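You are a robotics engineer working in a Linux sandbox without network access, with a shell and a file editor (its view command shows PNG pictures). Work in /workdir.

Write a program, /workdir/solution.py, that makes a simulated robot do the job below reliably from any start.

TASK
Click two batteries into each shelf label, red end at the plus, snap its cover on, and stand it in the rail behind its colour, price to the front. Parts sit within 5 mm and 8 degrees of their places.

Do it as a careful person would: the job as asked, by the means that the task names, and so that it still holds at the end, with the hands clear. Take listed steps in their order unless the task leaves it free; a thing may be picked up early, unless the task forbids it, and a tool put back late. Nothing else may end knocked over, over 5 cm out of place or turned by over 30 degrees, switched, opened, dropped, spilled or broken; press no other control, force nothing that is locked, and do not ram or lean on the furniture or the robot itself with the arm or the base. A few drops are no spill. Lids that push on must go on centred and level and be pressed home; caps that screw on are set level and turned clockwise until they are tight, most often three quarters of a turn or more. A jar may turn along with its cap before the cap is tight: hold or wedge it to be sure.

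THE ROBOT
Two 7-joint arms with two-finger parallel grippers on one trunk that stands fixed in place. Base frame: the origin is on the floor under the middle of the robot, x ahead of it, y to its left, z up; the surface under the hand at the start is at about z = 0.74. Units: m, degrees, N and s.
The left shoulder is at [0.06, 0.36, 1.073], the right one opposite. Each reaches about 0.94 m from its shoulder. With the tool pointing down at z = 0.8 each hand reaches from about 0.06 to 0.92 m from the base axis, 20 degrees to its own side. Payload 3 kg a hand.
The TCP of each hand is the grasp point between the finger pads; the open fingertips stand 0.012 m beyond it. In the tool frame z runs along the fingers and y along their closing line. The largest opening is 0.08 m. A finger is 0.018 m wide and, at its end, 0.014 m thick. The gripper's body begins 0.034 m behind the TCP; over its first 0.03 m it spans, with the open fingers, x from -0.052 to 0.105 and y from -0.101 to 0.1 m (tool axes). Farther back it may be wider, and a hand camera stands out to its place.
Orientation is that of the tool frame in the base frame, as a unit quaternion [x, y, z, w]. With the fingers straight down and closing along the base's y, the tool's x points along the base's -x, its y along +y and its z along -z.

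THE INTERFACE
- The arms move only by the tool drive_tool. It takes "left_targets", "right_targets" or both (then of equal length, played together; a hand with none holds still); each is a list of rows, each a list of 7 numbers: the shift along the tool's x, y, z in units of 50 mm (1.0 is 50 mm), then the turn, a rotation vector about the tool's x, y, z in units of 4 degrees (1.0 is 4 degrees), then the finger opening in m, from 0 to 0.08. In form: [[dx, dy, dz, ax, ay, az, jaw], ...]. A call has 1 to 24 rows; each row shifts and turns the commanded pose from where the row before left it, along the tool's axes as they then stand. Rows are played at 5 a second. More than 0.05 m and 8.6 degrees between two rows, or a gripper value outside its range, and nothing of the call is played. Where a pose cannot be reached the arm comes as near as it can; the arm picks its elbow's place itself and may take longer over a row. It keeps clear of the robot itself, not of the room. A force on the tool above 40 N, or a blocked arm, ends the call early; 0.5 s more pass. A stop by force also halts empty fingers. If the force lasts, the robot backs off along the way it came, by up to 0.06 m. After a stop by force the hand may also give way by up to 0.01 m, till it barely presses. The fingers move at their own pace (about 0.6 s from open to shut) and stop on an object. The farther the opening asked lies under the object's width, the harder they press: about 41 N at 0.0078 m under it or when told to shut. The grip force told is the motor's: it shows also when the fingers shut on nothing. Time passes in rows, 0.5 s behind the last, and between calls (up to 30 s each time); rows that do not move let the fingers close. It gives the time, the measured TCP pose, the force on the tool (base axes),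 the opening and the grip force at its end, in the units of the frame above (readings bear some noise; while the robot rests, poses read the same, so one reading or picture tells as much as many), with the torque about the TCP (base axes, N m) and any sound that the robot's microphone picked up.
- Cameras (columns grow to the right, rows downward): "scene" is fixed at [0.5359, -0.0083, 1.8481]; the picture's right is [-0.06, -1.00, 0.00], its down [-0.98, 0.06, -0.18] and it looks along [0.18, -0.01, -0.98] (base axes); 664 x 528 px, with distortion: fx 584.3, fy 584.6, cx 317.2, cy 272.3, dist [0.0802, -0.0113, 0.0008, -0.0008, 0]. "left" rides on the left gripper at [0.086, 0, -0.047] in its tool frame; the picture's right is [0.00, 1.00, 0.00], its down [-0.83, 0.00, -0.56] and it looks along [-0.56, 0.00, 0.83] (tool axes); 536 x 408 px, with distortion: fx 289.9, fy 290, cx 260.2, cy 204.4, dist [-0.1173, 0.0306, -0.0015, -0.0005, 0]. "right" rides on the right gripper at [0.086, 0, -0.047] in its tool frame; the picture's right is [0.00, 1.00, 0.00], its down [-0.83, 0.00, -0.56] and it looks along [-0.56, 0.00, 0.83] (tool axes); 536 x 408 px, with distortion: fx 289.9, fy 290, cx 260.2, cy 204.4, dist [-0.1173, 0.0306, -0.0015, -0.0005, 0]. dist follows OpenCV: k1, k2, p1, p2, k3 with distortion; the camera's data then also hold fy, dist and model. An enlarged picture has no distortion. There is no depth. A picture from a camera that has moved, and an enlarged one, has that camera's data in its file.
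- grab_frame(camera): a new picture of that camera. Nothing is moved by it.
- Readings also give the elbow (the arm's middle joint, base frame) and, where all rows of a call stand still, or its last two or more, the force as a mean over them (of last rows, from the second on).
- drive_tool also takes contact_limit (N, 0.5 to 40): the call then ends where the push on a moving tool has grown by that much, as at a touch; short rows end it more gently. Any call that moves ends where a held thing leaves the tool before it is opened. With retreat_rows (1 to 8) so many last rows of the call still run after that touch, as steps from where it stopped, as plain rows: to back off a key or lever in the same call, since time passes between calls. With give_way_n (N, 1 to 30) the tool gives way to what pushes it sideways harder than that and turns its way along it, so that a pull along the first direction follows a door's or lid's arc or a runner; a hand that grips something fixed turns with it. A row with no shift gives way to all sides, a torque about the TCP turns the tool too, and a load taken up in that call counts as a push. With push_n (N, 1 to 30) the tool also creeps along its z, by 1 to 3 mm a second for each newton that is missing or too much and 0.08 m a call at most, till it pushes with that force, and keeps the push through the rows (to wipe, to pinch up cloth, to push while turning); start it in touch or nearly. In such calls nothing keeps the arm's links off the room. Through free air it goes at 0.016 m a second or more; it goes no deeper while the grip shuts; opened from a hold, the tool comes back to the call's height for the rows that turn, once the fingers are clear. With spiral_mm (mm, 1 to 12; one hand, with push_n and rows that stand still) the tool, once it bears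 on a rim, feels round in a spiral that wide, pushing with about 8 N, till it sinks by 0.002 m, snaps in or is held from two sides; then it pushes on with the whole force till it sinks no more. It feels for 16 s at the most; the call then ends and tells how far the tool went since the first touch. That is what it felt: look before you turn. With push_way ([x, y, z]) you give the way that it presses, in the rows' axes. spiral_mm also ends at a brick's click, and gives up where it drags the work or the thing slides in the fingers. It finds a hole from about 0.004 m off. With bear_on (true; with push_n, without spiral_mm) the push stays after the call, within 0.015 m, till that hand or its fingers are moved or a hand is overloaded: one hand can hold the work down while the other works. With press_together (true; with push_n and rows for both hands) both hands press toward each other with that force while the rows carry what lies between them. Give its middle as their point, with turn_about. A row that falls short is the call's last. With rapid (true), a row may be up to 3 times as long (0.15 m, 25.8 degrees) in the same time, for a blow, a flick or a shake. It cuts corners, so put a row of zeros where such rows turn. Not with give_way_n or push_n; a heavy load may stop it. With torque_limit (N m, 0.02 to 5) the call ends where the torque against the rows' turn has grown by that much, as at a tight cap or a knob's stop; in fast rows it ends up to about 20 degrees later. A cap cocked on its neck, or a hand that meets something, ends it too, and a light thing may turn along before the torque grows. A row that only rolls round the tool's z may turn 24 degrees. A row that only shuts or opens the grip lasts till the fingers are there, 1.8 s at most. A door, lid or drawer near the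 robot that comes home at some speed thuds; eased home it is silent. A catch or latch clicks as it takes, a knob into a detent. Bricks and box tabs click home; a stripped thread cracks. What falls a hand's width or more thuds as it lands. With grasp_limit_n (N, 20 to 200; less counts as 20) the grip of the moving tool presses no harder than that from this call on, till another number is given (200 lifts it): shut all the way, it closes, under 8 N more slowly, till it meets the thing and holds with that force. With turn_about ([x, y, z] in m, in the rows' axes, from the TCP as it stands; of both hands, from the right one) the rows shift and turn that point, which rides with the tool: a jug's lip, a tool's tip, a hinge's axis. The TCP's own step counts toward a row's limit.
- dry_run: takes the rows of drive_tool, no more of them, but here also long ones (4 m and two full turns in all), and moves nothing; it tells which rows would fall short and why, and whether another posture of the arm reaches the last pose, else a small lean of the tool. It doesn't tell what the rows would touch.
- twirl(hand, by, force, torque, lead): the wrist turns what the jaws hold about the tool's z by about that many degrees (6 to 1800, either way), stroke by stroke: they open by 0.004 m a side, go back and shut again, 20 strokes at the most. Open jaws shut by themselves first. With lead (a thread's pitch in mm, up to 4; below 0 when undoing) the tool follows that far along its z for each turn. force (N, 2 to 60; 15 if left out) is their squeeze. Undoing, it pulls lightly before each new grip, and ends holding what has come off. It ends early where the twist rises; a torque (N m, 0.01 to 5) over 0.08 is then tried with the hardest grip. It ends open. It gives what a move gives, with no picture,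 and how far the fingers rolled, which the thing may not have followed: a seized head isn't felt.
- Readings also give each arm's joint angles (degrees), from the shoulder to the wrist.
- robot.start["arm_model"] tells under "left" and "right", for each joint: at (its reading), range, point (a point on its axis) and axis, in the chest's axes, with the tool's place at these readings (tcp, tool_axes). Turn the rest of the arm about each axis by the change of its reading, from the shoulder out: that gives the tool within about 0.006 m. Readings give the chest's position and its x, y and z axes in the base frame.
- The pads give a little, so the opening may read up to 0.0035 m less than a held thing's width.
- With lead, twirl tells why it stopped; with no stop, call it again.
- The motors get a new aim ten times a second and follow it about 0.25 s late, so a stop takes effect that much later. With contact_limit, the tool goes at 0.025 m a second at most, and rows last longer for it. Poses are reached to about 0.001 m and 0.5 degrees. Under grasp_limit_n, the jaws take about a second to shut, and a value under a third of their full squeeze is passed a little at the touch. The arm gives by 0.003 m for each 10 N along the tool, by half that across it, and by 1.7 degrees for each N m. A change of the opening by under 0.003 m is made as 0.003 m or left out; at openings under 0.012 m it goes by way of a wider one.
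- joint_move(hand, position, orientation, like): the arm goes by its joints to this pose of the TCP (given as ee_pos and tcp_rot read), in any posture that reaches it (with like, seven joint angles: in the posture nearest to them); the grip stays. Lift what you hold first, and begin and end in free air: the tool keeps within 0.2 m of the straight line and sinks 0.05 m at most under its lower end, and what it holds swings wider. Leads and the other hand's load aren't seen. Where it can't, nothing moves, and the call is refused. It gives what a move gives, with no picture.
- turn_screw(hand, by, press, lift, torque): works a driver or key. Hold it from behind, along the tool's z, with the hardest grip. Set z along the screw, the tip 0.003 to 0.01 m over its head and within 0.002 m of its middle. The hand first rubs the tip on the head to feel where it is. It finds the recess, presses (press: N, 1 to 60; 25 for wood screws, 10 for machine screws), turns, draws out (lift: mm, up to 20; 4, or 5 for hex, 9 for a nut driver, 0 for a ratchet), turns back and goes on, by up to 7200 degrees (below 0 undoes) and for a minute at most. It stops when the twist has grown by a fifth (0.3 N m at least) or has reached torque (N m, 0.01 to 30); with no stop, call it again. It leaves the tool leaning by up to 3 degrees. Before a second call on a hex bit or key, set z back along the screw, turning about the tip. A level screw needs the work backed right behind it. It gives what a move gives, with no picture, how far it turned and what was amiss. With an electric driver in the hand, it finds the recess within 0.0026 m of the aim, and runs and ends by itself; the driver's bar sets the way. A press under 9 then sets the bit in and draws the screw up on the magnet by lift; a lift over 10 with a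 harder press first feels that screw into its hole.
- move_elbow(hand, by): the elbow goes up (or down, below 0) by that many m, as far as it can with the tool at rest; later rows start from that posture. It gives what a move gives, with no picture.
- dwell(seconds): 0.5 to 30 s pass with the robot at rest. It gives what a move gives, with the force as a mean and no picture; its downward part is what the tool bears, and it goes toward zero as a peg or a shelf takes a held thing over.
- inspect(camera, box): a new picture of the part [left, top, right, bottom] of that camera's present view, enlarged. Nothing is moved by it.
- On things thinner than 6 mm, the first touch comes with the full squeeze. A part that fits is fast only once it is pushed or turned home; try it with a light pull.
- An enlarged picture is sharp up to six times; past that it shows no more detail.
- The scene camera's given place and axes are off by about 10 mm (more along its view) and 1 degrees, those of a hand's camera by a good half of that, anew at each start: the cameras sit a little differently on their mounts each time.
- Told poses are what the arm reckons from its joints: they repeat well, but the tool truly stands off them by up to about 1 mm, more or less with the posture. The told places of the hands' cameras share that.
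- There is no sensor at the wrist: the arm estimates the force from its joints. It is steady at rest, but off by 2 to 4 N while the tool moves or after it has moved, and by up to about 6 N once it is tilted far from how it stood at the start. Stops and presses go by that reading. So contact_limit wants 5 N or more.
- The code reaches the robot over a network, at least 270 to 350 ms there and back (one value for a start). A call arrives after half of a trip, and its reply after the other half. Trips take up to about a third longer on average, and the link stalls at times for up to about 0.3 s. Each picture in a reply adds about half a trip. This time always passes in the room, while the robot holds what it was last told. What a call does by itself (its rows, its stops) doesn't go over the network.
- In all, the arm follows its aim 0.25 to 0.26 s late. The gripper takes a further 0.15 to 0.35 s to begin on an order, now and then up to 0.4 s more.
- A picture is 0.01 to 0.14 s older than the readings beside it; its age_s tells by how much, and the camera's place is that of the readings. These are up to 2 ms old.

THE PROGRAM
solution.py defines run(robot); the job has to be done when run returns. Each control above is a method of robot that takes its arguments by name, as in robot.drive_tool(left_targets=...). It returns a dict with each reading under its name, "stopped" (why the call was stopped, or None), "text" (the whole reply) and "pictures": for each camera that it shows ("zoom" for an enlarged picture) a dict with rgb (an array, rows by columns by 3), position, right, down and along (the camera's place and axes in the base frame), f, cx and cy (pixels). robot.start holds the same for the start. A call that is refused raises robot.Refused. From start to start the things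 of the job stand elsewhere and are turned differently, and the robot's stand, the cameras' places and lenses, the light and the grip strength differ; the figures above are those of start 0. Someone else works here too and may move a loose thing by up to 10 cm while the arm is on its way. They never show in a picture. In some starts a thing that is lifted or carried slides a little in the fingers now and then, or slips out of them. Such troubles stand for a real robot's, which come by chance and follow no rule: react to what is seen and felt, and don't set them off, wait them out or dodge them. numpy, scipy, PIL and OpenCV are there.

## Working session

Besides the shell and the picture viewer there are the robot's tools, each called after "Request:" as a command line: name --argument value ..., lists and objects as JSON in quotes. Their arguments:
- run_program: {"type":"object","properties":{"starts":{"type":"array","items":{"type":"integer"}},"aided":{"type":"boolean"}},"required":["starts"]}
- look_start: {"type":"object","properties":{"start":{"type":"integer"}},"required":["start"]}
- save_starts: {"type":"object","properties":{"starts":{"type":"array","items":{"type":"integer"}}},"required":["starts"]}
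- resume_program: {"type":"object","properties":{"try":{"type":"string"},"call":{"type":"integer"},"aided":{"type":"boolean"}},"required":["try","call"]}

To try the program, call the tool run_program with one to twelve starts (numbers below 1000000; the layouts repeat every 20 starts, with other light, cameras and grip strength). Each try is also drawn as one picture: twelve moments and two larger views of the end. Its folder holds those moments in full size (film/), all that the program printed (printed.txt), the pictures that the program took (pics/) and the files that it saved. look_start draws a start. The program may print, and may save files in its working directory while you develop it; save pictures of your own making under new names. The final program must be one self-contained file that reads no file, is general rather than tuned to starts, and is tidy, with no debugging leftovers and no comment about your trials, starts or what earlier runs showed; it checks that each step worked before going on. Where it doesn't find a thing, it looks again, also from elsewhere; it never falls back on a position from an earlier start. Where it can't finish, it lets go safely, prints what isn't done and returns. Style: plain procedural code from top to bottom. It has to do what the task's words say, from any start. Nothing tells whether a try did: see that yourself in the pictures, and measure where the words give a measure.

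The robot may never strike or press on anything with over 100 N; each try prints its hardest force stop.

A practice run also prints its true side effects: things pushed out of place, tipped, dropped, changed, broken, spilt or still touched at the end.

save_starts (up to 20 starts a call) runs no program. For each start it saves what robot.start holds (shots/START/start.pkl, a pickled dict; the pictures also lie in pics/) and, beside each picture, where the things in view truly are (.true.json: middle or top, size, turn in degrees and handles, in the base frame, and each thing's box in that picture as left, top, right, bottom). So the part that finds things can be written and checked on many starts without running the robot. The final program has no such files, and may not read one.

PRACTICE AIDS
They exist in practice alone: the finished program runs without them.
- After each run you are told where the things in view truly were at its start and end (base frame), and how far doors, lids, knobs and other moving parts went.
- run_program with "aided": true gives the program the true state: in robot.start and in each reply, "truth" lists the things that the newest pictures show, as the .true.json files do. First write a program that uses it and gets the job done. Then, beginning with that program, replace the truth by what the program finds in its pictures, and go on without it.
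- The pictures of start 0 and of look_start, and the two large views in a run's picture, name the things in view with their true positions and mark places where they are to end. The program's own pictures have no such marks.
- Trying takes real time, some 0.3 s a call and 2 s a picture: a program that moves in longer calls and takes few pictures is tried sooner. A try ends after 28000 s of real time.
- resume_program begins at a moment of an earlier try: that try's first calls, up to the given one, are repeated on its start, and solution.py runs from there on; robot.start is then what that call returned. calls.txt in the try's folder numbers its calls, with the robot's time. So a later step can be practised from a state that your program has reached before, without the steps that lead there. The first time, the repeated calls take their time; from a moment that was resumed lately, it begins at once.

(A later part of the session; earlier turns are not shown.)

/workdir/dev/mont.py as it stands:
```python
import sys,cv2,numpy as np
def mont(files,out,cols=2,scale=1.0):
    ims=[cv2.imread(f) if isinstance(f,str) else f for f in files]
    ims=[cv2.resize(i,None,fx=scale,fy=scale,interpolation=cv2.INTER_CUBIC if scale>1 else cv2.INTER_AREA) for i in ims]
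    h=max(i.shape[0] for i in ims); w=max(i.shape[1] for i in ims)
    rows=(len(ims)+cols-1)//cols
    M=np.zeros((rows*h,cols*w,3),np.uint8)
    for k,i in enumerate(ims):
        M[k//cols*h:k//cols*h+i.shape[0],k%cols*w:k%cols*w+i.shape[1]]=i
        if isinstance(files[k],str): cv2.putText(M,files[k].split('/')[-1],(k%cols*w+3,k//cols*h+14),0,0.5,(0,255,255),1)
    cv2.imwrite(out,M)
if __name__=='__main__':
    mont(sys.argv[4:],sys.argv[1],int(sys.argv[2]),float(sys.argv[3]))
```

```bash
cd /workdir; cat dev/src/10_models.py; cat dev/src/20_vision.py
```

```text
# -------------------------------------------------------------------- models
# A model has boxes, which hide things, and points along its edges. An edge
# point shows when its "front" face looks at the camera and its "back" face
# looks away; its tone then lies on the inner side of the edge only.

EDGE = np.dtype([(name, float, 3) for name in ("point", "along", "out", "front", "back")]
                + [("tone", int)])


def edge(start, end, out, front, back, tone):
    start, end = np.array(start, float), np.array(end, float)
    count = max(1, int(norm(end - start) / 0.0025))
    points = np.zeros(count, EDGE)
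    points["point"] = start + np.outer(np.arange(1, count + 1) / (count + 1), end - start)
    points["along"], points["out"] = unit(end - start), unit(np.array(out, float))
    points["front"], points["back"], points["tone"] = front, back, TONES.index(tone)
    return points


def rectangle(xs, ys):
    return np.array([(xs[0], ys[0]), (xs[1], ys[0]), (xs[1], ys[1]), (xs[0], ys[1])])


def prism(outline, low, high, tone):
    """A convex solid of one tone; its outline runs anticlockwise."""
    following = np.roll(outline, -1, axis=0)
    sides = unit(np.cross(np.c_[following - outline, np.zeros(len(outline))], (0, 0, 1)))
    up = np.array([0.0, 0.0, 1.0])
    edges = []
    for a, b, side, next_side in zip(outline, following, sides, np.roll(sides, -1, axis=0)):
        for start, end, other in (((*a, high), (*b, high), up), ((*a, low), (*b, low), -up),
                                  ((*b, low), (*b, high), next_side)):
            edges += [edge(start, end, side + other, side, other, tone),
                      edge(start, end, side + other, other, side, tone)]
    bounds = box(*np.c_[outline.min(axis=0), outline.max(axis=0)], (low, high))
    return Record(edges=np.concatenate(edges), boxes=grown([bounds], -0.0002))


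def patch(xs, ys, z, tone, facing=1, hole=False):
    """A printed rectangle of this tone, or a hole in a face of this tone."""
    outline = rectangle(xs, ys)
    normal = np.array([0, 0, facing])
    edges = [edge((*a, z), (*b, z), np.cross((*(b - a), 0), (0, 0, -1 if hole else 1)),
                  normal, -normal, tone)
             for a, b in zip(outline, np.roll(outline, -1, axis=0))]
    return Record(edges=np.concatenate(edges), boxes=[])


def placed(model, pose):
    edges = model.edges.copy()
    edges["point"] = carry(pose, edges["point"])
    for name in ("along", "out", "front", "back"):
        edges[name] = edges[name] @ pose[:3, :3].T
    return Record(edges=edges, boxes=moved(model.boxes, pose))


def joined(models, boxes=()):
    return Record(edges=np.concatenate([model.edges for model in models]),
                  boxes=[each for model in models for each in model.boxes] + list(boxes))


def slab(size, tone):
    length, width, height = size
    return prism(rectangle((-length / 2, length / 2), (-width / 2, width / 2)), 0, height, tone)


def battery_model():
    """The frame lies in the battery's middle, with x towards the red end."""
    angles = np.radians(np.arange(0, 360, 18))
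    ring = 1.004 * BATTERY_RADIUS * np.c_[np.cos(angles), np.sin(angles)]
    end = BATTERY_LENGTH / 2
    return placed(joined([prism(ring, -end, end - RED_LENGTH, "blue"),
                          prism(ring, end - RED_LENGTH, end, "red")]), frame(pitch=90))


def battery_seat(bay):
    return frame(BAYS[bay], 0, PLATE[2] + BATTERY_RADIUS, yaw=90)


def cover_seat():
    return frame(COVER_X, 0, PLATE[2])


def label_model(colour, filled=(), covered=False):
    top = PLATE[2]
    parts = [slab(PLATE, colour),
             patch((-0.0335, 0.021), (-0.0255, 0.0255), 0, colour, facing=-1, hole=True)]
    if covered:
        return joined(parts + [placed(slab(COVER, "grey"), cover_seat())])
    ribs = [box((-0.0325, 0.0165), (side * 0.023, side * 0.027), (top, 0.015))
            for side in (-1, 1)]
    for bay, x in enumerate(BAYS):
        ribs += [box((x + side * 0.0055, x + side * 0.009), (y - 0.003, y + 0.003), (top, 0.0145))
                 for side in (-1, 1) for y in (-0.015, 0.015)]
        if bay in filled:
            parts.append(placed(battery_model(), battery_seat(bay)))
        else:
            strip = (x - 0.004, x + 0.004)
            parts += [patch(strip, (-0.0212, 0.0212), top, colour, hole=True),
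                      patch(strip, (0.0082, 0.0212), top, "red")]
    return joined(parts, grown(ribs, 0.0004))


def tag_model(colour):
    """The frame lies in the middle of a rail's tag, with x towards its pocket."""
    return patch((-0.010, 0.010), (-0.032, 0.032), 0, colour)


# -------------------------------------------------------------------- vision

def ramp(values, low, high):
    return np.clip((values - low) / (high - low), 0.0, 1.0)


def tone_maps(rgb):
    """For each pixel, how well it fits each of TONES, from 0 to 1."""
    hue = cv2.cvtColor(rgb, cv2.COLOR_RGB2HSV)[..., 0]
    peak = rgb.max(axis=2) + 6
    strength = (peak - 6 - rgb.min(axis=2)) / peak
    greenness = (rgb[..., 1] - (rgb[..., 0] + rgb[..., 2]) / 2) / peak

    def band(middle, half, weakest):
        inside = 1 - ramp(np.abs(wrap(hue - middle)), half - 3, half + 3)
        return inside * ramp(strength, weakest - 0.05, weakest + 0.05)

    grey = (1 - ramp(greenness, 0.08, 0.14)) * (1 - ramp(strength, 0.25, 0.35))
    return np.dstack([band(320, 27, 0.22), band(55, 15, 0.48), band(189, 16, 0.34),
                      band(3, 15, 0.45), band(228, 22, 0.40), grey,
                      band(138, 35, 0.13) * ramp(greenness, 0.08, 0.14)])


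def white_balance(rgb):
    """Channel gains that give the green board its usual tint, if it is in view."""
    smooth = cv2.GaussianBlur(rgb.astype(np.float32), (0, 0), 1.5)
    board = smooth[tone_maps(smooth)[..., TONES.index("green")] > 0.8]
    if len(board) < 2000:
        return np.ones(3, np.float32)
    tint = np.median(board, axis=0)
    return (np.array([0.735, 1.0, 0.87]) * tint[1] / tint).astype(np.float32)


def camera_pose(picture):
    pose = frame(*picture["position"])
    axes = np.array([picture["right"], picture["down"], picture["along"]]).T
    pose[:3, :3] = Rotation.from_matrix(axes).as_matrix()
    return pose


def make_view(picture, camera, gains, blockers=()):
    rgb = cv2.GaussianBlur(picture["rgb"].astype(np.float32), (0, 0), 0.8) * gains
    return Record(rgb=rgb, tones=tone_maps(rgb), camera=camera, blockers=list(blockers),
                  f=picture["f"], centre=np.array([picture["cx"], picture["cy"]]),
                  dist=np.array(picture.get("dist", (0, 0))[:2]))


def project(view, points):
    local = (points - view.camera[:3, 3]) @ view.camera[:3, :3]
    flat = local[..., :2] / np.maximum(local[..., 2:], 1e-4)
    spread = np.minimum((flat ** 2).sum(axis=-1, keepdims=True), 2.0)
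    return flat * (1 + view.dist[0] * spread + view.dist[1] * spread ** 2) * view.f + view.centre


def in_picture(view, pixels, margin=0):
    size = np.array(view.rgb.shape[1::-1])
    return ((pixels >= margin) & (pixels <= size - 1 - margin)).all(axis=-1)


def tones_at(view, pixels, tone=slice(None)):
    columns = np.clip(np.rint(pixels[..., 0]), 0, view.rgb.shape[1] - 1).astype(int)
    rows = np.clip(np.rint(pixels[..., 1]), 0, view.rgb.shape[0] - 1).astype(int)
    return view.tones[rows, columns, tone]


def top_view(view, xs, ys, z):
    """The tone maps on a level grid; what the camera does not see is zero."""
    points = np.stack(np.meshgrid(xs, ys, [z], indexing="ij"), axis=-1).reshape(-1, 3)
    pixels = project(view, points)
    seen = in_picture(view, pixels)
    seen[seen] = ~hidden(points[seen], view.camera[:3, 3], view.blockers)
    return (tones_at(view, pixels) * seen[:, None]).reshape(len(xs), len(ys), -1)


def showing_edges(view, model, pose):
    """The edge points that show, with their outward directions across the line of sight."""
    eye = carry(inv(pose), view.camera[:3, 3])
    sight = eye - model.edges["point"]
    edges = model.edges[((sight * model.edges["front"]).sum(axis=1) > 0)
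                        & ((sight * model.edges["back"]).sum(axis=1) < 0)]
    edges = edges[~hidden(edges["point"], eye, model.boxes + moved(view.blockers, inv(pose)))]
    across = unit(np.cross(eye - edges["point"], edges["along"]))
    across *= np.sign((across * edges["out"]).sum(axis=1, keepdims=True))
    return edges, across @ pose[:3, :3].T


def match_edges(view, model, pose, reach):
    """Look for each edge point in the picture, up to reach from where it should be."""
    edges, across = showing_edges(view, model, pose)
    points = carry(pose, edges["point"])
    pixels = project(view, points)
    inside = in_picture(view, pixels, 6)
    edges, across, points, pixels = edges[inside], across[inside], points[inside], pixels[inside]
    if len(edges) < 8:
        return None
    normals = unit(across @ view.camera[:3, :2])
    scale = view.f / np.median((points - view.camera[:3, 3]) @ view.camera[:3, 2])
    width, span = int(np.clip(0.001 * scale, 3, 7)), int(max(2, reach * scale))

    steps = np.arange(-span - width, span + width) + 0.5
    line = pixels[:, None] + steps[None, :, None] * normals[:, None]
    sums = np.cumsum(np.pad(tones_at(view, line, edges["tone"][:, None]), ((0, 0), (1, 0))), axis=1)
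    contrast = (2 * sums[:, width:-width] - sums[:, :-2 * width] - sums[:, 2 * width:]) / width
    best = (contrast * (1 - 0.3 * np.linspace(-1, 1, 2 * span + 1) ** 2)).argmax(axis=1)
    found = contrast[np.arange(len(best)), best] > 0.3

    # The edge lies where the colour is halfway between those of its two sides.
    offsets = (best - span).astype(float)
    for _ in range(2):
        line = pixels[:, None] + (offsets[:, None] + np.linspace(-width, width, 13))[..., None] * normals[:, None]
        colours = cv2.remap(view.rgb, line.astype(np.float32), None, cv2.INTER_LINEAR,
                            borderMode=cv2.BORDER_REPLICATE)
        inner, outer = colours[:, :3].mean(axis=1), colours[:, -3:].mean(axis=1)
        share = ((colours.mean(axis=1) - outer) * (inner - outer)).sum(axis=1)
        share /= ((inner - outer) ** 2).sum(axis=1) + 1e-6
        offsets += np.clip((share - 0.5) * 2 * width * 13 / 12, -width / 3, width / 3)
    return Record(points=edges["point"], normals=normals, found=found,
                  pixels=pixels + offsets[:, None] * normals, noise=max(0.6, 0.00025 * scale))


def misfit(view, match, pose):
    """How far each matched point lies from its edge, in units of the noise."""
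    errors = project(view, carry(pose, match.points)) - match.pixels
    return (errors * match.normals).sum(axis=1) / match.noise


def softened(errors):
    """Errors for a least squares fit in which outliers count little."""
    return np.sign(errors) * np.sqrt(np.log1p(errors ** 2))


def fit(view, model, guess, shifts, turns, reach=0.004):
    """Fit a model near a guess that is sure to within these shifts and turns (its own axes).

    Returns the pose and the share of its edge points that agree with the picture.
    """
    spread = np.maximum(np.r_[shifts, np.radians(turns)], 1e-6)
    step = np.zeros(6)
    for reach_now in (reach, reach / 2, 0.0015, 0.001):
        match = match_edges(view, model, guess @ nudge(step * spread), reach_now)
        if match is None or match.found.sum() < 8:
            return guess, 0.0
        slack = max(1.0, reach_now / 0.0015)

        def errors(trial):
            off = misfit(view, match, guess @ nudge(trial * spread))[match.found]
            return np.r_[0.5 * softened(off / slack), trial]

        step = least_squares(errors, step, method="lm", xtol=1e-4, ftol=1e-4).x
    pose = guess @ nudge(step * spread)
    return pose, agreement(view, model, pose)


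def agreement(view, model, pose):
    match = match_edges(view, model, pose, 0.001)
    if match is None:
        return 0.0
    return np.mean(match.found & (np.abs(misfit(view, match, pose)) < 2.5))


def search(view, model, rest, middle, radius, count):
    """The best few poses of a model that lies like rest, turned any way, around middle."""
    cell, margin = 0.0015, 50
    reach = int(radius / cell)
    grid = cell * np.arange(-reach - margin, reach + margin + 1)
    eye, level = view.camera[:3, 3], S.board_top + 0.008
    tones = cv2.GaussianBlur(top_view(view, middle[0] + grid, middle[1] + grid, level), (0, 0), 0.8)
    windows = np.lib.stride_tricks.sliding_window_view(tones, (2 * reach + 1,) * 2, axis=(0, 1))
    free_view = Record(camera=view.camera, blockers=[])
    yaws = np.arange(0, 360, 6)
    scores = np.zeros((len(yaws), 2 * reach + 1, 2 * reach + 1))
    for score, yaw in zip(scores, yaws):
        pose = frame(*middle[:2], yaw=yaw) @ rest
        edges, across = showing_edges(free_view, model, pose)
        for sign in (1, -1):
            rays = carry(pose, edges["point"]) - sign * 0.0022 * across - eye
            spots = eye[:2] + rays[:, :2] * (level - eye[2]) / rays[:, 2:] - middle[:2]
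            cells = np.clip(np.rint(spots / cell).astype(int) + margin, 0, 2 * margin)
            score += sign * windows[cells[:, 0], cells[:, 1], edges["tone"]].mean(axis=0)
    poses = []
    while len(poses) < count and scores.max() > 0.25:
        turn, row, column = np.unravel_index(scores.argmax(), scores.shape)
        poses.append(frame(middle[0] + (row - reach) * cell, middle[1] + (column - reach) * cell,
                           yaw=yaws[turn]) @ rest)
        alike = np.abs(wrap(yaws - yaws[turn])) < 25
        scores[alike, max(0, row - 8):row + 9, max(0, column - 8):column + 9] = 0
    return poses
```

```bash
cd /workdir; cat dev/lib.py; cat dev/t1.py; cat dev/base.py; cat dev/kin.py; cat solution.py | tail -120
```

```text
import glob,sys,pickle,time
sys.path.insert(0,'/workdir/dev')
from mont import mont
for _f in sorted(glob.glob('/workdir/dev/src/*.py')): exec(compile(open(_f).read(),_f,'exec'))
np.set_printoptions(precision=2,suppress=True,linewidth=170)
def overlay(view,items,text=''):
    im=np.clip(255*(np.clip(view.rgb,0,255)/255)**0.8,0,255).astype(np.uint8)[:,:,::-1].copy()
    for model,pose in items:
        m=match_edges(view,model,pose,0.001)
        if m is None: continue
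        ok=m.found&(np.abs(misfit(view,m,pose))<2.5)
        for p,o in zip(project(view,carry(pose,m.points)),ok):
            cv2.circle(im,(int(p[0]*16),int(p[1]*16)),20,(0,255,0) if o else (0,0,255),-1,cv2.LINE_AA,4)
    cv2.putText(im,text,(4,16),0,0.55,(0,255,255),1,cv2.LINE_AA)
    return im
def toneimg(view):
    pal=np.array([[200,120,255],[0,230,255],[200,200,0],[0,0,255],[255,60,0],[150,150,150],[60,130,60]])
    return np.clip(view.tones@pal,0,255).astype(np.uint8)
def six(T): return np.r_[T[:3,3]*1000,Rotation.from_matrix(T[:3,:3]).as_euler('ZYX',degrees=True)]
from lib import *
S.board_top=0.748
V=pickle.load(open('/workdir/runs/004_start13/views.pkl','rb'))
def tool(v):
    T=frame(*v['pos']); T[:3,:3]=Rotation.from_quat(v['rot']).as_matrix(); return T
mount=inv(tool(V[0]))@camera_pose(V[0]['pic'])
g=white_balance(V[0]['pic']['rgb']); print(g)
M=label_model('teal'); ims=[]; obs=[]
for i in range(10):
    v=make_view(V[i]['pic'],tool(V[i])@mount,g,grown(moved(finger_boxes(0.08),tool(V[i])),0.0015))
    t=time.time(); c=search(v,M,frame(z=0.748),np.array([0.53,-0.11]),0.03,3); t1=time.time()
    r=[fit(v,M,p,(.01,.01,.006),(1,1,8)) for p in c]
    p,q=max(r,key=lambda a:a[1]); print(i,six(p),[round(a[1],2) for a in r],round(t1-t,2),round(time.time()-t1,2))
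    obs.append((tool(V[i]),v,match_edges(v,M,p,0.001)))
    if i in(0,2,5,8): ims+= [overlay(v,[(M,p)]),toneimg(v)]
def err(x):
    out=[]
    for T,v,m in obs:
        v.camera=T@mount@nudge(x[:6]); out.append(softened(misfit(v,m,frame(.536,-.1,.748)@nudge(x[6:]))[m.found]))
    return np.concatenate(out)
s=least_squares(err,np.zeros(12),x_scale=1e-3); print(s.x[:3]*1e3,np.degrees(s.x[3:6]),s.x[6:9]*1e3,np.degrees(s.x[9:]),np.std(s.fun))
err(s.x)
for T,v,m in obs: print(six(fit(v,M,frame(.536,-.1,.748),(.01,.01,.01),(3,3,3))[0]))
np.save('mount13.npy',mount@nudge(s.x[:6]))
mont(ims,'../m1.png',4,0.9)
import numpy as np, cv2, pickle
from scipy.spatial.transform import Rotation as Rot

S = {'cmd': {}, 'jaw': {}}
def note(r):
    S['last'] = r
    return r
def begin(robot):
    note(robot.start)
    for h in ('left','right'):
        S['cmd'][h] = pose(h); S['jaw'][h] = robot.start[h+'_gripper_width']
def pose(hand):
    r = S['last']
    return np.array(r[hand+'_ee_pos']), Rot.from_quat(r[hand+'_tcp_rot']).as_matrix()
def down(yaw=0.0, pitch=0.0, roll=0.0):
    return (Rot.from_euler('z', yaw, degrees=True) * Rot.from_euler('y', 180 + pitch, degrees=True)* Rot.from_euler('x', roll, degrees=True)).as_matrix()
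def rows_to(p0, R0, p1, R1, jaw, step=0.045, turn=8.0):
    rv = Rot.from_matrix(R0.T @ R1).as_rotvec()
    n = int(max(1, np.ceil(np.linalg.norm(p1-p0)/step-1e-6), np.ceil(np.degrees(np.linalg.norm(rv))/turn)))
    rows = []
    R = R0
    for i in range(n):
        d = R.T @ (p1-p0)/n
        rows.append([*(d/0.05), *(np.degrees(rv)/n/4), jaw])
        R = R @ Rot.from_rotvec(rv/n).as_matrix()
    return [[float(v) for v in r] for r in rows]
def brief(r, hand, tag=''):
    extra = [l[:230] for l in r['text'].split('\n') if not l.startswith(('left','right','chest','time','stops so'))]
    print(tag, 'cz %.4f'%S['cmd'][hand][0][2], r[hand+'_ee_pos'], 'F', r[hand+'_wrist_force'], 'w', r[hand+'_gripper_width'], r[hand+'_grip_force'], 't', r['time'], extra or '')
def move(robot, hand, p, R=None, jaw=None, step=0.045, tag='', hold=0, **kw):
    p0, R0 = S['cmd'][hand]
    R = R0 if R is None else R
    jaw = S['jaw'][hand] if jaw is None else jaw
    S['jaw'][hand] = jaw
    p = p0 if p is None else np.array(p, float)
    rows = rows_to(p0, R0, p, R, jaw, step) + [[0,0,0,0,0,0,jaw]]*hold
    S['cmd'][hand] = (p, R)
    for i in range(0, len(rows), 24):
        r = note(robot.drive_tool(**{hand+'_targets': rows[i:i+24]}, **kw))
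        if r['stopped'] or 'commanded pose is now' in r['text']:
            S['cmd'][hand] = pose(hand); break
    if tag is not None: brief(r, hand, tag)
    return r
def rel(robot, hand, d, **kw):
    return move(robot, hand, S['cmd'][hand][0]+np.array(d), **kw)
def truth(r, names=('battery','shelf label','battery cover'), near=None):
    for t in r.get('truth', []):
        if t['name'] in names and (near is None or np.linalg.norm(np.array(t['centre'][:2])-near[:2])<0.06):
            print('     true', t['name'], t['centre'], t['yaw'], t['tilt'], t['foot_top_z'])
def snap(robot, hand, near=None, box=(130,210,390,408)):
    r = robot.inspect(camera=hand, box=list(box)); truth(r, near=near); return r
import pickle,numpy as np
from scipy.spatial.transform import Rotation as Rot
from scipy.optimize import least_squares
st=pickle.load(open('/workdir/shots/13/start.pkl','rb'))
def down(yaw=0.0, pitch=0.0, roll=0.0):
    return (Rot.from_euler('z', yaw, degrees=True) * Rot.from_euler('y', 180 + pitch, degrees=True)* Rot.from_euler('x', roll, degrees=True)).as_matrix()
def fk(h,q):
    m=st['arm_model'][h]; R=np.eye(3); t=np.array(st['chest position'],float); pts=[];ax=[]
    for a,p,d in zip(np.array(m['axis']),np.array(m['point']),np.radians(np.array(q)-m['at'])):
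        a=a/np.linalg.norm(a)
        pts.append(R@p+t); ax.append(R@a)
        Q=Rot.from_rotvec(a*d).as_matrix(); t=t+R@(p-Q@p); R=R@Q
    return R@m['tcp']+t, R@np.array(m['tool_axes']).T, np.array(pts), np.array(ax)
def ik(h,p,R,q0,w=1e-4):
    rg=np.array(st['arm_model'][h]['range'])
    def f(q):
        a,B,_,_=fk(h,q)
        return np.r_[a-p,0.2*Rot.from_matrix(B@R.T).as_rotvec(),w*np.radians(q-q0)*10]
    s=least_squares(f,np.clip(q0,rg[:,0]+1,rg[:,1]-1),bounds=(rg[:,0],rg[:,1]))
    return s.x,np.linalg.norm(s.fun[:6])
if __name__=='__main__':
    np.set_printoptions(precision=1,suppress=True,linewidth=150)
    print(fk('right',[25.1, 49.8, 9.4, 77.8, 137.9, -32.9, -118.6])[0]*1000, fk('left',[-30.2, 41.0, 62.9, 129.8, 67.0, 17.0, -134.6])[0]*1000)
    q0=np.array([20,30,0,100,0,45,20.])
    for x,y in [(0.628,-0.195),(0.628,0.0),(0.678,-0.345),(0.728,0.045),(0.828,-0.245),(0.828,-0.1),(0.828,0.045)]:
        for t in (0,10,20,30):
            q,e=ik('right',np.array([x,y,0.86]),down(0,-t),q0)
            print(x,y,t,q,round(e*1000,1))
    for x,y,z in [(0.813,0.11,0.771),(0.813,0.11,0.83),(0.763,0.01,0.83),(0.713,-0.04,0.83),(0.70,-0.26,0.8),(0.7,-0.15,0.8)]:
        q,e=ik('left',np.array([x,y,z]),down(-90),q0*[1,1,1,1,1,1,-3]); print('L',x,y,z,q,round(e*1000,1))
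    for x,y,z in [(0.84,-0.45,0.83),(0.84,-0.31,0.83),(0.74,-0.66,0.83),(0.70,0.1,0.83),(0.65,0.1,0.83)]:
        q,e=ik('right',np.array([x,y,z]),down(0),q0); print('R',x,y,z,q,round(e*1000,1))
import numpy as np, cv2, pickle
from scipy.spatial.transform import Rotation as Rot

S = {'cmd': {}, 'jaw': {}}
def note(r):
    S['last'] = r
    return r
def begin(robot):
    note(robot.start)
    for h in ('left','right'):
        S['cmd'][h] = pose(h); S['jaw'][h] = robot.start[h+'_gripper_width']
def pose(hand):
    r = S['last']
    return np.array(r[hand+'_ee_pos']), Rot.from_quat(r[hand+'_tcp_rot']).as_matrix()
def down(yaw=0.0, pitch=0.0, roll=0.0):
    return (Rot.from_euler('z', yaw, degrees=True) * Rot.from_euler('y', 180 + pitch, degrees=True)* Rot.from_euler('x', roll, degrees=True)).as_matrix()
def rows_to(p0, R0, p1, R1, jaw, step=0.045, turn=8.0):
    rv = Rot.from_matrix(R0.T @ R1).as_rotvec()
    n = int(max(1, np.ceil(np.linalg.norm(p1-p0)/step-1e-6), np.ceil(np.degrees(np.linalg.norm(rv))/turn)))
    rows = []
    R = R0
    for i in range(n):
        d = R.T @ (p1-p0)/n
        rows.append([*(d/0.05), *(np.degrees(rv)/n/4), jaw])
        R = R @ Rot.from_rotvec(rv/n).as_matrix()
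    return [[float(v) for v in r] for r in rows]
def brief(r, hand, tag=''):
    extra = [l[:230] for l in r['text'].split('\n') if not l.startswith(('left','right','chest','time','stops so'))]
    print(tag, 'cz %.4f'%S['cmd'][hand][0][2], r[hand+'_ee_pos'], 'F', r[hand+'_wrist_force'], 'w', r[hand+'_gripper_width'], r[hand+'_grip_force'], 't', r['time'], extra or '')
def move(robot, hand, p, R=None, jaw=None, step=0.045, tag='', hold=0, **kw):
    p0, R0 = S['cmd'][hand]
    R = R0 if R is None else R
    jaw = S['jaw'][hand] if jaw is None else jaw
    S['jaw'][hand] = jaw
    p = p0 if p is None else np.array(p, float)
    rows = rows_to(p0, R0, p, R, jaw, step) + [[0,0,0,0,0,0,jaw]]*hold
    S['cmd'][hand] = (p, R)
    for i in range(0, len(rows), 24):
        r = note(robot.drive_tool(**{hand+'_targets': rows[i:i+24]}, **kw))
        if r['stopped'] or 'commanded pose is now' in r['text']:
            S['cmd'][hand] = pose(hand); break
    if tag is not None: brief(r, hand, tag)
    return r
def rel(robot, hand, d, **kw):
    return move(robot, hand, S['cmd'][hand][0]+np.array(d), **kw)
def truth(r, names=('battery','shelf label','battery cover'), near=None):
    for t in r.get('truth', []):
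        if t['name'] in names and (near is None or np.linalg.norm(np.array(t['centre'][:2])-near[:2])<0.06):
            print('     true', t['name'], t['centre'], t['yaw'], t['tilt'], t['foot_top_z'])
def snap(robot, hand, near=None, box=(130,210,390,408)):
    r = robot.inspect(camera=hand, box=list(box)); truth(r, near=near); return r
def T(p,R):
    M=np.eye(4); M[:3,:3]=R; M[:3,3]=p; return M
def goT(robot,h,M,**kw):
    r=move(robot,h,M[:3,3],M[:3,:3],**kw)
    print('      q',r[h+'_joint angles'],'aerr',np.round(np.degrees(Rot.from_matrix(pose(h)[1]@M[:3,:3].T).as_rotvec()),1),'perr',np.round((pose(h)[0]-M[:3,3])*1000,1))
    return r
def back(M,d): return M@T([0,0,-d],np.eye(3))
def run(robot):
    begin(robot)
    Lb=T([0.541,0.008,0.748],Rot.from_euler('z',-2,degrees=True).as_matrix())
    GA=T([0.003,0,0.0138],down(180))
    GB=T([-0.029,0,0.006],Rot.from_euler('y',-90,degrees=True).as_matrix()@down(0,-30))
    print(np.round(GB,2))
    A,B='left','right'
    move(robot,A,[0.541,0.1,0.86],down(-110),0.072)
    goT(robot,A,back(Lb@GA,0.05))
    snap(robot,A,box=(100,130,420,374))
    goT(robot,A,Lb@GA,step=0.008)
    move(robot,A,None,jaw=0.0,hold=3,tag='shut')
    goT(robot,A,back(Lb@GA,0.03),step=0.01)
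    snap(robot,A,box=(100,164,420,408))
    al=np.radians(55)
    Hd=T([0.52,0.0,0.87],np.array([[0,np.cos(al),-np.sin(al)],[-1,0,0],[0,np.sin(al),np.cos(al)]]).T)
    goT(robot,A,back(Lb@GA,0.1),step=0.02)
    goT(robot,A,Hd@GA)
    move(robot,B,[0.5,-0.25,0.95],down(60),0.075)
    goT(robot,B,back(Hd@GB,0.07))
    snap(robot,B,Hd[:3,3],box=(60,60,460,365))
    robot.grab_frame(camera='scene')
    goT(robot,B,Hd@GB,step=0.01)
    move(robot,B,None,jaw=0.0,hold=3,tag='shut')
    brief(S['last'],A)
    snap(robot,B,Hd[:3,3],box=(60,103,460,408))
    move(robot,A,None,jaw=0.075,hold=2,tag='open')
    goT(robot,A,back(Hd@GA,0.08),step=0.02)
    move(robot,A,[0.5,0.35,0.95],down(-60))
    Sl=T([0.678-0.0036,-0.1,0.760+0.038],Rot.from_euler('y',90,degrees=True).as_matrix())
    up=lambda d:T([0,0,d],np.eye(3))
    goT(robot,B,T([-0.06,0,0.06],np.eye(3))@Sl@GB)
    goT(robot,B,up(0.025)@Sl@GB,step=0.02)
    snap(robot,B,Sl[:3,3],box=(60,103,460,408))
    for i in range(24):
        r=rel(robot,B,[0,0,-0.0015],tag=' s')
        if r['right_wrist_force'][2]>15 or r['stopped']: break
    snap(robot,B,Sl[:3,3],box=(60,103,460,408))
    move(robot,B,pose(B)[0]+[0,0,0.0005],tag='ease')
    move(robot,B,None,jaw=0.068,tag='open',hold=2)
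    goT(robot,B,back(Sl@GB,0.07),step=0.01)
    snap(robot,B,Sl[:3,3],box=(60,60,460,365))
```

View /workdir/start0/pics/000_scene.png

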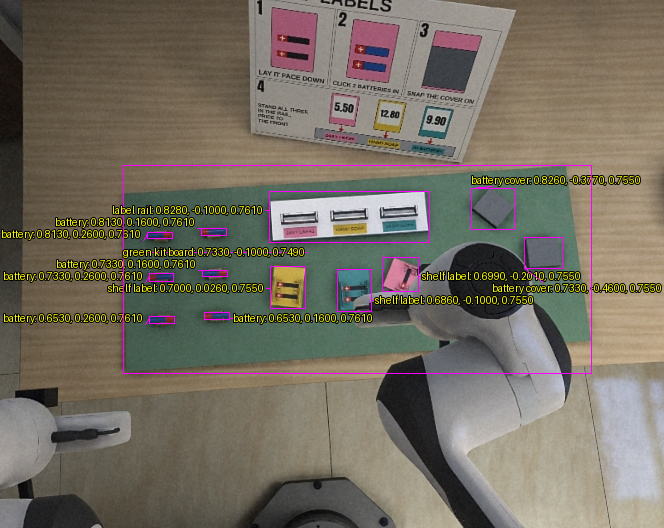

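```bash
cd /workdir; ls runs/008_start13 runs/008_start13/pics runs/007_start13/pics runs/006_start13/pics runs/004_start13 shots/13 shots/13/pics; cat runs/008_start13/printed.txt | cut -c1-220 | head -70; cat tab.py; python3 -c "
import json
d=json.load(open('shots/13/pics/000_scene.true.json'))
print(json.dumps(d)[:3000])"
```

```text
runs/004_start13:
calls.txt
film
film.png
pics
printed.txt
solution.py
views.pkl

runs/006_start13/pics:
000_left.json
000_left.png
000_right.json
000_right.png
000_scene.json
000_scene.png
006_zoom.json
006_zoom.png
011_zoom.json
011_zoom.png
036_zoom.json
036_zoom.png
041_zoom.json
041_zoom.png
062_zoom.json
062_zoom.png
067_zoom.json
067_zoom.png
072_zoom.json
072_zoom.png
080_zoom.json
080_zoom.png
085_zoom.json
085_zoom.png
117_zoom.json
117_zoom.png

runs/007_start13/pics:
118_zoom.json
118_zoom.png
122_zoom.json
122_zoom.png
127_zoom.json
127_zoom.png
130_zoom.json
130_zoom.png
132_zoom.json
132_zoom.png
160_zoom.json
160_zoom.png
165_zoom.json
165_zoom.png

runs/008_start13:
calls.txt
film
film.png
pics
printed.txt
solution.py

runs/008_start13/pics:
170_zoom.json
170_zoom.png
175_zoom.json
175_zoom.png
181_zoom.json
181_zoom.png
182_scene.json
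182_scene.png
185_zoom.json
185_zoom.png
192_zoom.json
192_zoom.png
219_zoom.json
219_zoom.png
224_zoom.json
224_zoom.png

shots/13:
pics
start.pkl

shots/13/pics:
000_left.json
000_left.png
000_left.true.json
000_right.json
000_right.png
000_right.true.json
000_scene.json
000_scene.png
000_scene.true.json
[[ 0.5   0.    0.87 -0.03]
 [ 0.    1.    0.    0.  ]
 [-0.87  0.    0.5   0.01]
 [ 0.    0.    0.    1.  ]]
 cz 0.8600 [0.5415, 0.0997, 0.8606] F [0.1, 1.4, -1.6] w 0.0718 0.1 t 164.8 
 cz 0.8118 [0.5448, 0.0073, 0.8121] F [-0.7, 1.4, 0.2] w 0.0718 0.0 t 167.6 
      q [13.0, 34.3, 22.8, 115.1, -22.3, 34.8, -131.5] aerr [-0.1  0.2 -0.3] perr [ 0.8 -0.6  0.3]
     true shelf label [0.536, -0.21, 0.755] 90.0 0 [0.748, 0.763]
     true shelf label [0.541, 0.008, 0.755] 88.0 0 [0.748, 0.763]
     true shelf label [0.536, -0.1, 0.755] 90.0 0 [0.748, 0.763]
     true battery [0.663, 0.26, 0.761] -90.0 11 [0.755, 0.767]
     true battery [0.663, 0.16, 0.761] 90.0 11 [0.755, 0.767]
     true battery cover [0.673, -0.36, 0.755] -90.0 0 [0.748, 0.762]
     true battery [0.543, 0.008, 0.761] 90.0 33 [0.754, 0.768]
     true battery [0.583, 0.16, 0.761] -90.0 11 [0.755, 0.767]
     true battery cover [0.567, -0.467, 0.755] -173.0 0 [0.748, 0.762]
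     true battery [0.522, 0.008, 0.761] 88.0 12 [0.755, 0.767]
     true battery cover [0.533, 0.008, 0.763] -92.0 0 [0.756, 0.77]
 cz 0.7618 [0.5452, 0.0074, 0.7634] F [-2.1, 0.5, -0.1] w 0.0718 0.0 t 170.3 
      q [15.1, 40.5, 19.9, 113.2, -25.4, 30.5, -129.2] aerr [-0.2  0.1  0.1] perr [ 1.2 -0.5  1.6]
shut cz 0.7618 [0.5451, 0.0075, 0.7631] F [-2.0, 0.7, -0.1] w 0.0588 31.7 t 172.4 
 cz 0.7918 [0.5443, 0.008, 0.7932] F [-1.8, -0.5, -1.6] w 0.0588 31.1 t 173.8 
      q [13.4, 36.7, 22.0, 114.7, -23.9, 33.1, -130.3] aerr [-0.1  0.1  0.1] perr [0.3 0.1 1.4]
     true shelf label [0.536, -0.21, 0.755] 90.0 0 [0.748, 0.763]
     true shelf label [0.54, 0.008, 0.786] 88.0 0 [0.778, 0.793]
     true shelf label [0.536, -0.1, 0.755] 90.0 0 [0.748, 0.763]
     true battery [0.663, 0.26, 0.761] -90.0 11 [0.755, 0.767]
     true battery [0.663, 0.16, 0.761] 90.0 11 [0.755, 0.767]
     true battery cover [0.673, -0.36, 0.755] -90.0 0 [0.748, 0.762]
     true battery [0.543, 0.008, 0.791] 90.0 33 [0.784, 0.799]
     true battery [0.583, 0.16, 0.761] -90.0 11 [0.755, 0.767]
     true battery cover [0.567, -0.467, 0.755] -173.0 0 [0.748, 0.762]
     true battery [0.522, 0.009, 0.791] 88.0 12 [0.785, 0.798]
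     true battery cover [0.532, 0.008, 0.793] -92.0 0 [0.786, 0.8]
 cz 0.8618 [0.5443, 0.0078, 0.8635] F [-1.9, 2.7, -2.8] w 0.0588 30.9 t 175.9 
      q [9.9, 28.4, 26.7, 116.2, -19.2, 39.7, -133.3] aerr [-0.1  0.1  0.1] perr [ 0.3 -0.1  1.7]
 cz 0.8755 [0.5198, 0.0124, 0.8768] F [-2.3, -0.8, 2.3] w 0.0588 30.9 t 179.3 
      q [-30.2, 41.0, 62.9, 129.8, 67.0, 17.0, -134.6] aerr [-0.4  0.   0.1] perr [-0.2 -0.6  1.3]
 cz 0.9500 [0.5003, -0.2494, 0.9491] F [0.2, -1.0, -0.9] w 0.0755 0.2 t 181.7 
 cz 0.9268 [0.5204, -0.0745, 0.9254] F [4.7, 0.6, -3.3] w 0.0755 0.0 t 184.3 
      q [32.7, 14.3, -15.8, 134.2, 92.0, 62.9, -144.2] aerr [-0.4 -0.2  0.3] perr [ 0.4  0.7 -1.4]
     true shelf label [0.52, 0.005, 0.876] 180.0 55 [0.841, 0.911]
     true battery [0.52, 0.011, 0.877] -179.0 88 [0.871, 0.883]
     true battery [0.52, -0.001, 0.894] -180.0 67 [0.887, 0.901]
     true battery cover [0.52, 0.007, 0.887] 0.0 55 [0.861, 0.913]
 cz 0.8972 [0.5195, -0.0116, 0.8948] F [3.6, -0.5, -2.9] w 0.0755 0.0 t 187.5 
      q [35.7, 21.1, -11.1, 129.0, 99.6, 59.1, -145.8] aerr [-0.4  0.   0.2] perr [-0.5  0.1 -2.4]
shut cz 0.8972 [0.5198, -0.0118, 0.8951] F [4.1, -0.2, -2.8] w 0.0588 31.2 t 189.5 
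 cz 0.8755 [0.5202, 0.0132, 0.8769] F [-4.1, -0.2, 0.7] w 0.0588 31.2 t 189.5 
     true shelf label [0.52, 0.005, 0.876] 180.0 55 [0.841, 0.911]
     true battery [0.52, 0.011, 0.877] -179.0 88 [0.871, 0.883]
     true battery [0.52, -0.001, 0.894] -180.0 67 [0.887, 0.901]
     true battery cover [0.52, 0.006, 0.887] 0.0 55 [0.861, 0.913]
open cz 0.8755 [0.5202, 0.0132, 0.877] F [-3.5, -0.1, 1.3] w 0.0751 0.1 t 191.8 
 cz 0.9213 [0.5211, 0.0775, 0.923] F [-2.8, -0.8, 0.3] w 0.0751 0.1 t 194.1 
      q [-43.5, 26.9, 67.2, 135.9, 65.8, 30.2, -130.9] aerr [-0.3 -0.  -0.1] perr [ 1.1 -1.1  1.7]
 cz 0.9500 [0.5002, 0.3497, 0.9509] F [-1.4, 0.8, -1.7] w 0.0751 0.0 t 196.5 
 cz 0.8870 [0.6196, -0.0987, 0.8854] F [-2.5, -0.2, -1.9] w 0.0588 30.9 t 199.7 
      q [27.5, 36.7, 10.5, 96.9, 130.8, -30.6, -105.8] aerr [-0.2  0.2 -0.1] perr [-0.8  1.3 -1.6]
 cz 0.8520 [0.6801, -0.0987, 0.8495] F [-2.2, 0.8, -2.2] w 0.0588 30.6 t 201.3 
      q [25.1, 49.8, 9.4, 77.8, 137.9, -32.9, -118.6] aerr [-0.   0.2  0.1] perr [-0.3  1.3 -2.5]
     true shelf label [0.683, -0.099, 0.825] 90.0 90 [0.787, 0.863]
     true battery [0.689, -0.099, 0.822] 90.0 123 [0.814, 0.83]
     true battery [0.689, -0.099, 0.843] 90.0 102 [0.837, 0.85]
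     true battery cover [0.691, -0.099, 0.833] -90.0 90 [0.806, 0.86]
 s cz 0.8505 [0.6805, -0.0989, 0.8485] F [-2.0, 0.6, -2.4] w 0.0588 30.6 t 202.8 
 s cz 0.8490 [0.6805, -0.0989, 0.8469] F [-1.9, 0.6, -2.3] w 0.0588 31.3 t 203.8 
 s cz 0.8475 [0.6805, -0.099, 0.8456] F [-2.1, 0.6, -2.0] w 0.0588 31.0 t 204.8 
 s cz 0.8460 [0.6806, -0.099, 0.8438] F [-1.5, 0.2, -1.7] w 0.0588 30.8 t 205.9 
 s cz 0.8445 [0.6806, -0.0988, 0.8427] F [-0.9, -0.4, -2.1] w 0.0588 30.9 t 206.9 
import json,pickle,numpy as np,cv2
for s in range(20):
    th={}
    for c in ['scene','left','right']:
        for t in json.load(open(f'shots/{s}/pics/000_{c}.true.json'))['things']:
            th[(t['name'],tuple(t['centre']))]=t
    st=pickle.load(open(f'shots/{s}/start.pkl','rb'))
    b=[t for t in th.values() if 'board' in t['name']][0]
    print('==',s,'board',b['centre'],b['yaw'],b['size'],b['foot_top_z'],'cam',st['pictures']['scene']['position'],st['pictures']['scene']['f'],st['pictures']['right']['f'],st['pictures']['right']['rgb'].shape, st['chest position'])
    for n in ['label rail','shelf label','battery cover','battery']:
        print('  ',n,[ (round((t['centre'][0]-b['centre'][0])*1000),round((t['centre'][1]-b['centre'][1])*1000),int(t['yaw']))+((int(t['tilt']),) if t['tilt'] not in(0,11) else ()) for k,t in sorted(th.items()) if t['name']==n], set(tuple(t['size']) for t in th.values() if t['name']==n))
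    o=set(t['name'] for t in th.values())-{'label rail','shelf label','battery cover','battery','green kit board'}
    if o: print('  other',o)
ims=[cv2.resize(pickle.load(open(f'shots/{s}/start.pkl','rb'))['pictures']['scene']['rgb'][:,:,::-1],(498,396),interpolation=cv2.INTER_AREA) for s in range(20)]
cv2.imwrite('m1.png',np.vstack([np.hstack(ims[i*4:i*4+4]) for i in range(5)]))
{"time_s": 0.0, "things": [{"name": "shelf label", "centre": [0.536, -0.21, 0.755], "size": [0.059, 0.076, 0.015], "yaw": 90.0, "tilt": 0, "foot_top_z": [0.748, 0.763]}, {"name": "shelf label", "centre": [0.536, 0.01, 0.755], "size": [0.059, 0.076, 0.015], "yaw": 90.0, "tilt": 0, "foot_top_z": [0.748, 0.763], "box": [255, 261, 294, 305]}, {"name": "shelf label", "centre": [0.536, -0.1, 0.755], "size": [0.059, 0.076, 0.015], "yaw": 90.0, "tilt": 0, "foot_top_z": [0.748, 0.763], "box": [308, 251, 347, 290]}, {"name": "battery", "centre": [0.663, 0.26, 0.761], "size": [0.044, 0.01, 0.011], "yaw": -90.0, "tilt": 11, "foot_top_z": [0.755, 0.767], "box": [124, 252, 147, 263]}, {"name": "battery", "centre": [0.663, 0.16, 0.761], "size": [0.044, 0.01, 0.011], "yaw": 90.0, "tilt": 11, "foot_top_z": [0.755, 0.767], "box": [173, 238, 197, 249]}, {"name": "battery cover", "centre": [0.673, -0.36, 0.755], "size": [0.059, 0.054, 0.014], "yaw": -90.0, "tilt": 0, "foot_top_z": [0.748, 0.762], "box": [420, 156, 445, 182]}, {"name": "battery", "centre": [0.583, 0.26, 0.761], "size": [0.044, 0.01, 0.011], "yaw": 90.0, "tilt": 11, "foot_top_z": [0.755, 0.767], "box": [133, 290, 157, 301]}, {"name": "battery", "centre": [0.583, 0.16, 0.761], "size": [0.044, 0.01, 0.011], "yaw": -90.0, "tilt": 11, "foot_top_z": [0.755, 0.767], "box": [183, 276, 207, 286]}, {"name": "battery cover", "centre": [0.567, -0.467, 0.755],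 "size": [0.059, 0.054, 0.014], "yaw": -173.0, "tilt": 0, "foot_top_z": [0.748, 0.762], "box": [475, 185, 513, 222]}, {"name": "battery", "centre": [0.503, 0.26, 0.761], "size": [0.044, 0.01, 0.011], "yaw": -90.0, "tilt": 11, "foot_top_z": [0.755, 0.767], "box": [142, 328, 166, 339]}, {"name": "battery", "centre": [0.503, 0.16, 0.761], "size": [0.044, 0.01, 0.011], "yaw": 90.0, "tilt": 11, "foot_top_z": [0.755, 0.767], "box": [194, 313, 216, 324]}, {"name": "battery cover", "centre": [0.493, -0.36, 0.755], "size": [0.059, 0.054, 0.014], "yaw": -90.0, "tilt": 0, "foot_top_z": [0.748, 0.762], "box": [438, 234, 471, 257]}, {"name": "green kit board", "centre": [0.583, -0.1, 0.749], "size": [0.86, 0.34, 0.018], "yaw": -90.0, "tilt": 0, "foot_top_z": [0.74, 0.758], "box": [92, 118, 533, 391]}, {"name": "label rail", "centre": [0.678, -0.1, 0.761], "size": [0.3, 0.08, 0.027], "yaw": -90.0, "tilt": 0, "foot_top_z": [0.748, 0.775], "box": [231, 179, 325, 242]}, {"name": "shelf label leaflet", "centre": [0.921, -0.101, 0.873], "size": [0.42, 0.193, 0.265], "yaw": -100.0, "tilt": 0, "foot_top_z": [0.74, 1.005], "box": [147, -2, 380, 156]}]}
```

```bash
cd /workdir; python3 dev/mont.py m1.png 4 0.6 runs/006_start13/pics/{006,011,036,041,062,067,072,085}_zoom.png runs/007_start13/pics/{122,127,130,165}_zoom.png runs/008_start13/pics/{170,175,181,185,192,219,224}_zoom.png; python3 -c "
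import cv2; print(cv2.imread('m1.png').shape, cv2.imread('runs/006_start13/pics/006_zoom.png').shape)"; cat runs/006_start13/pics/006_zoom.json; cat dev/mont.py
```

```text
(1225, 1288, 3) (408, 536, 3)
{"position": [0.503, 0.245, 0.8185], "right": [1.0, 0.0031, 0.0037], "down": [0.0005, -0.8278, 0.5609], "along": [0.0048, -0.5609, -0.8278], "f": 549.1, "cx": 267.9, "cy": -10.7, "age_s": 0.053}import sys,cv2,numpy as np
def mont(files,out,cols=2,scale=1.0):
    ims=[cv2.imread(f) if isinstance(f,str) else f for f in files]
    ims=[cv2.resize(i,None,fx=scale,fy=scale,interpolation=cv2.INTER_CUBIC if scale>1 else cv2.INTER_AREA) for i in ims]
    h=max(i.shape[0] for i in ims); w=max(i.shape[1] for i in ims)
    rows=(len(ims)+cols-1)//cols
    M=np.zeros((rows*h,cols*w,3),np.uint8)
    for k,i in enumerate(ims):
        M[k//cols*h:k//cols*h+i.shape[0],k%cols*w:k%cols*w+i.shape[1]]=i
        if isinstance(files[k],str): cv2.putText(M,files[k].split('/')[-1],(k%cols*w+3,k//cols*h+14),0,0.5,(0,255,255),1)
    cv2.imwrite(out,M)
if __name__=='__main__':
    mont(sys.argv[4:],sys.argv[1],int(sys.argv[2]),float(sys.argv[3]))
```

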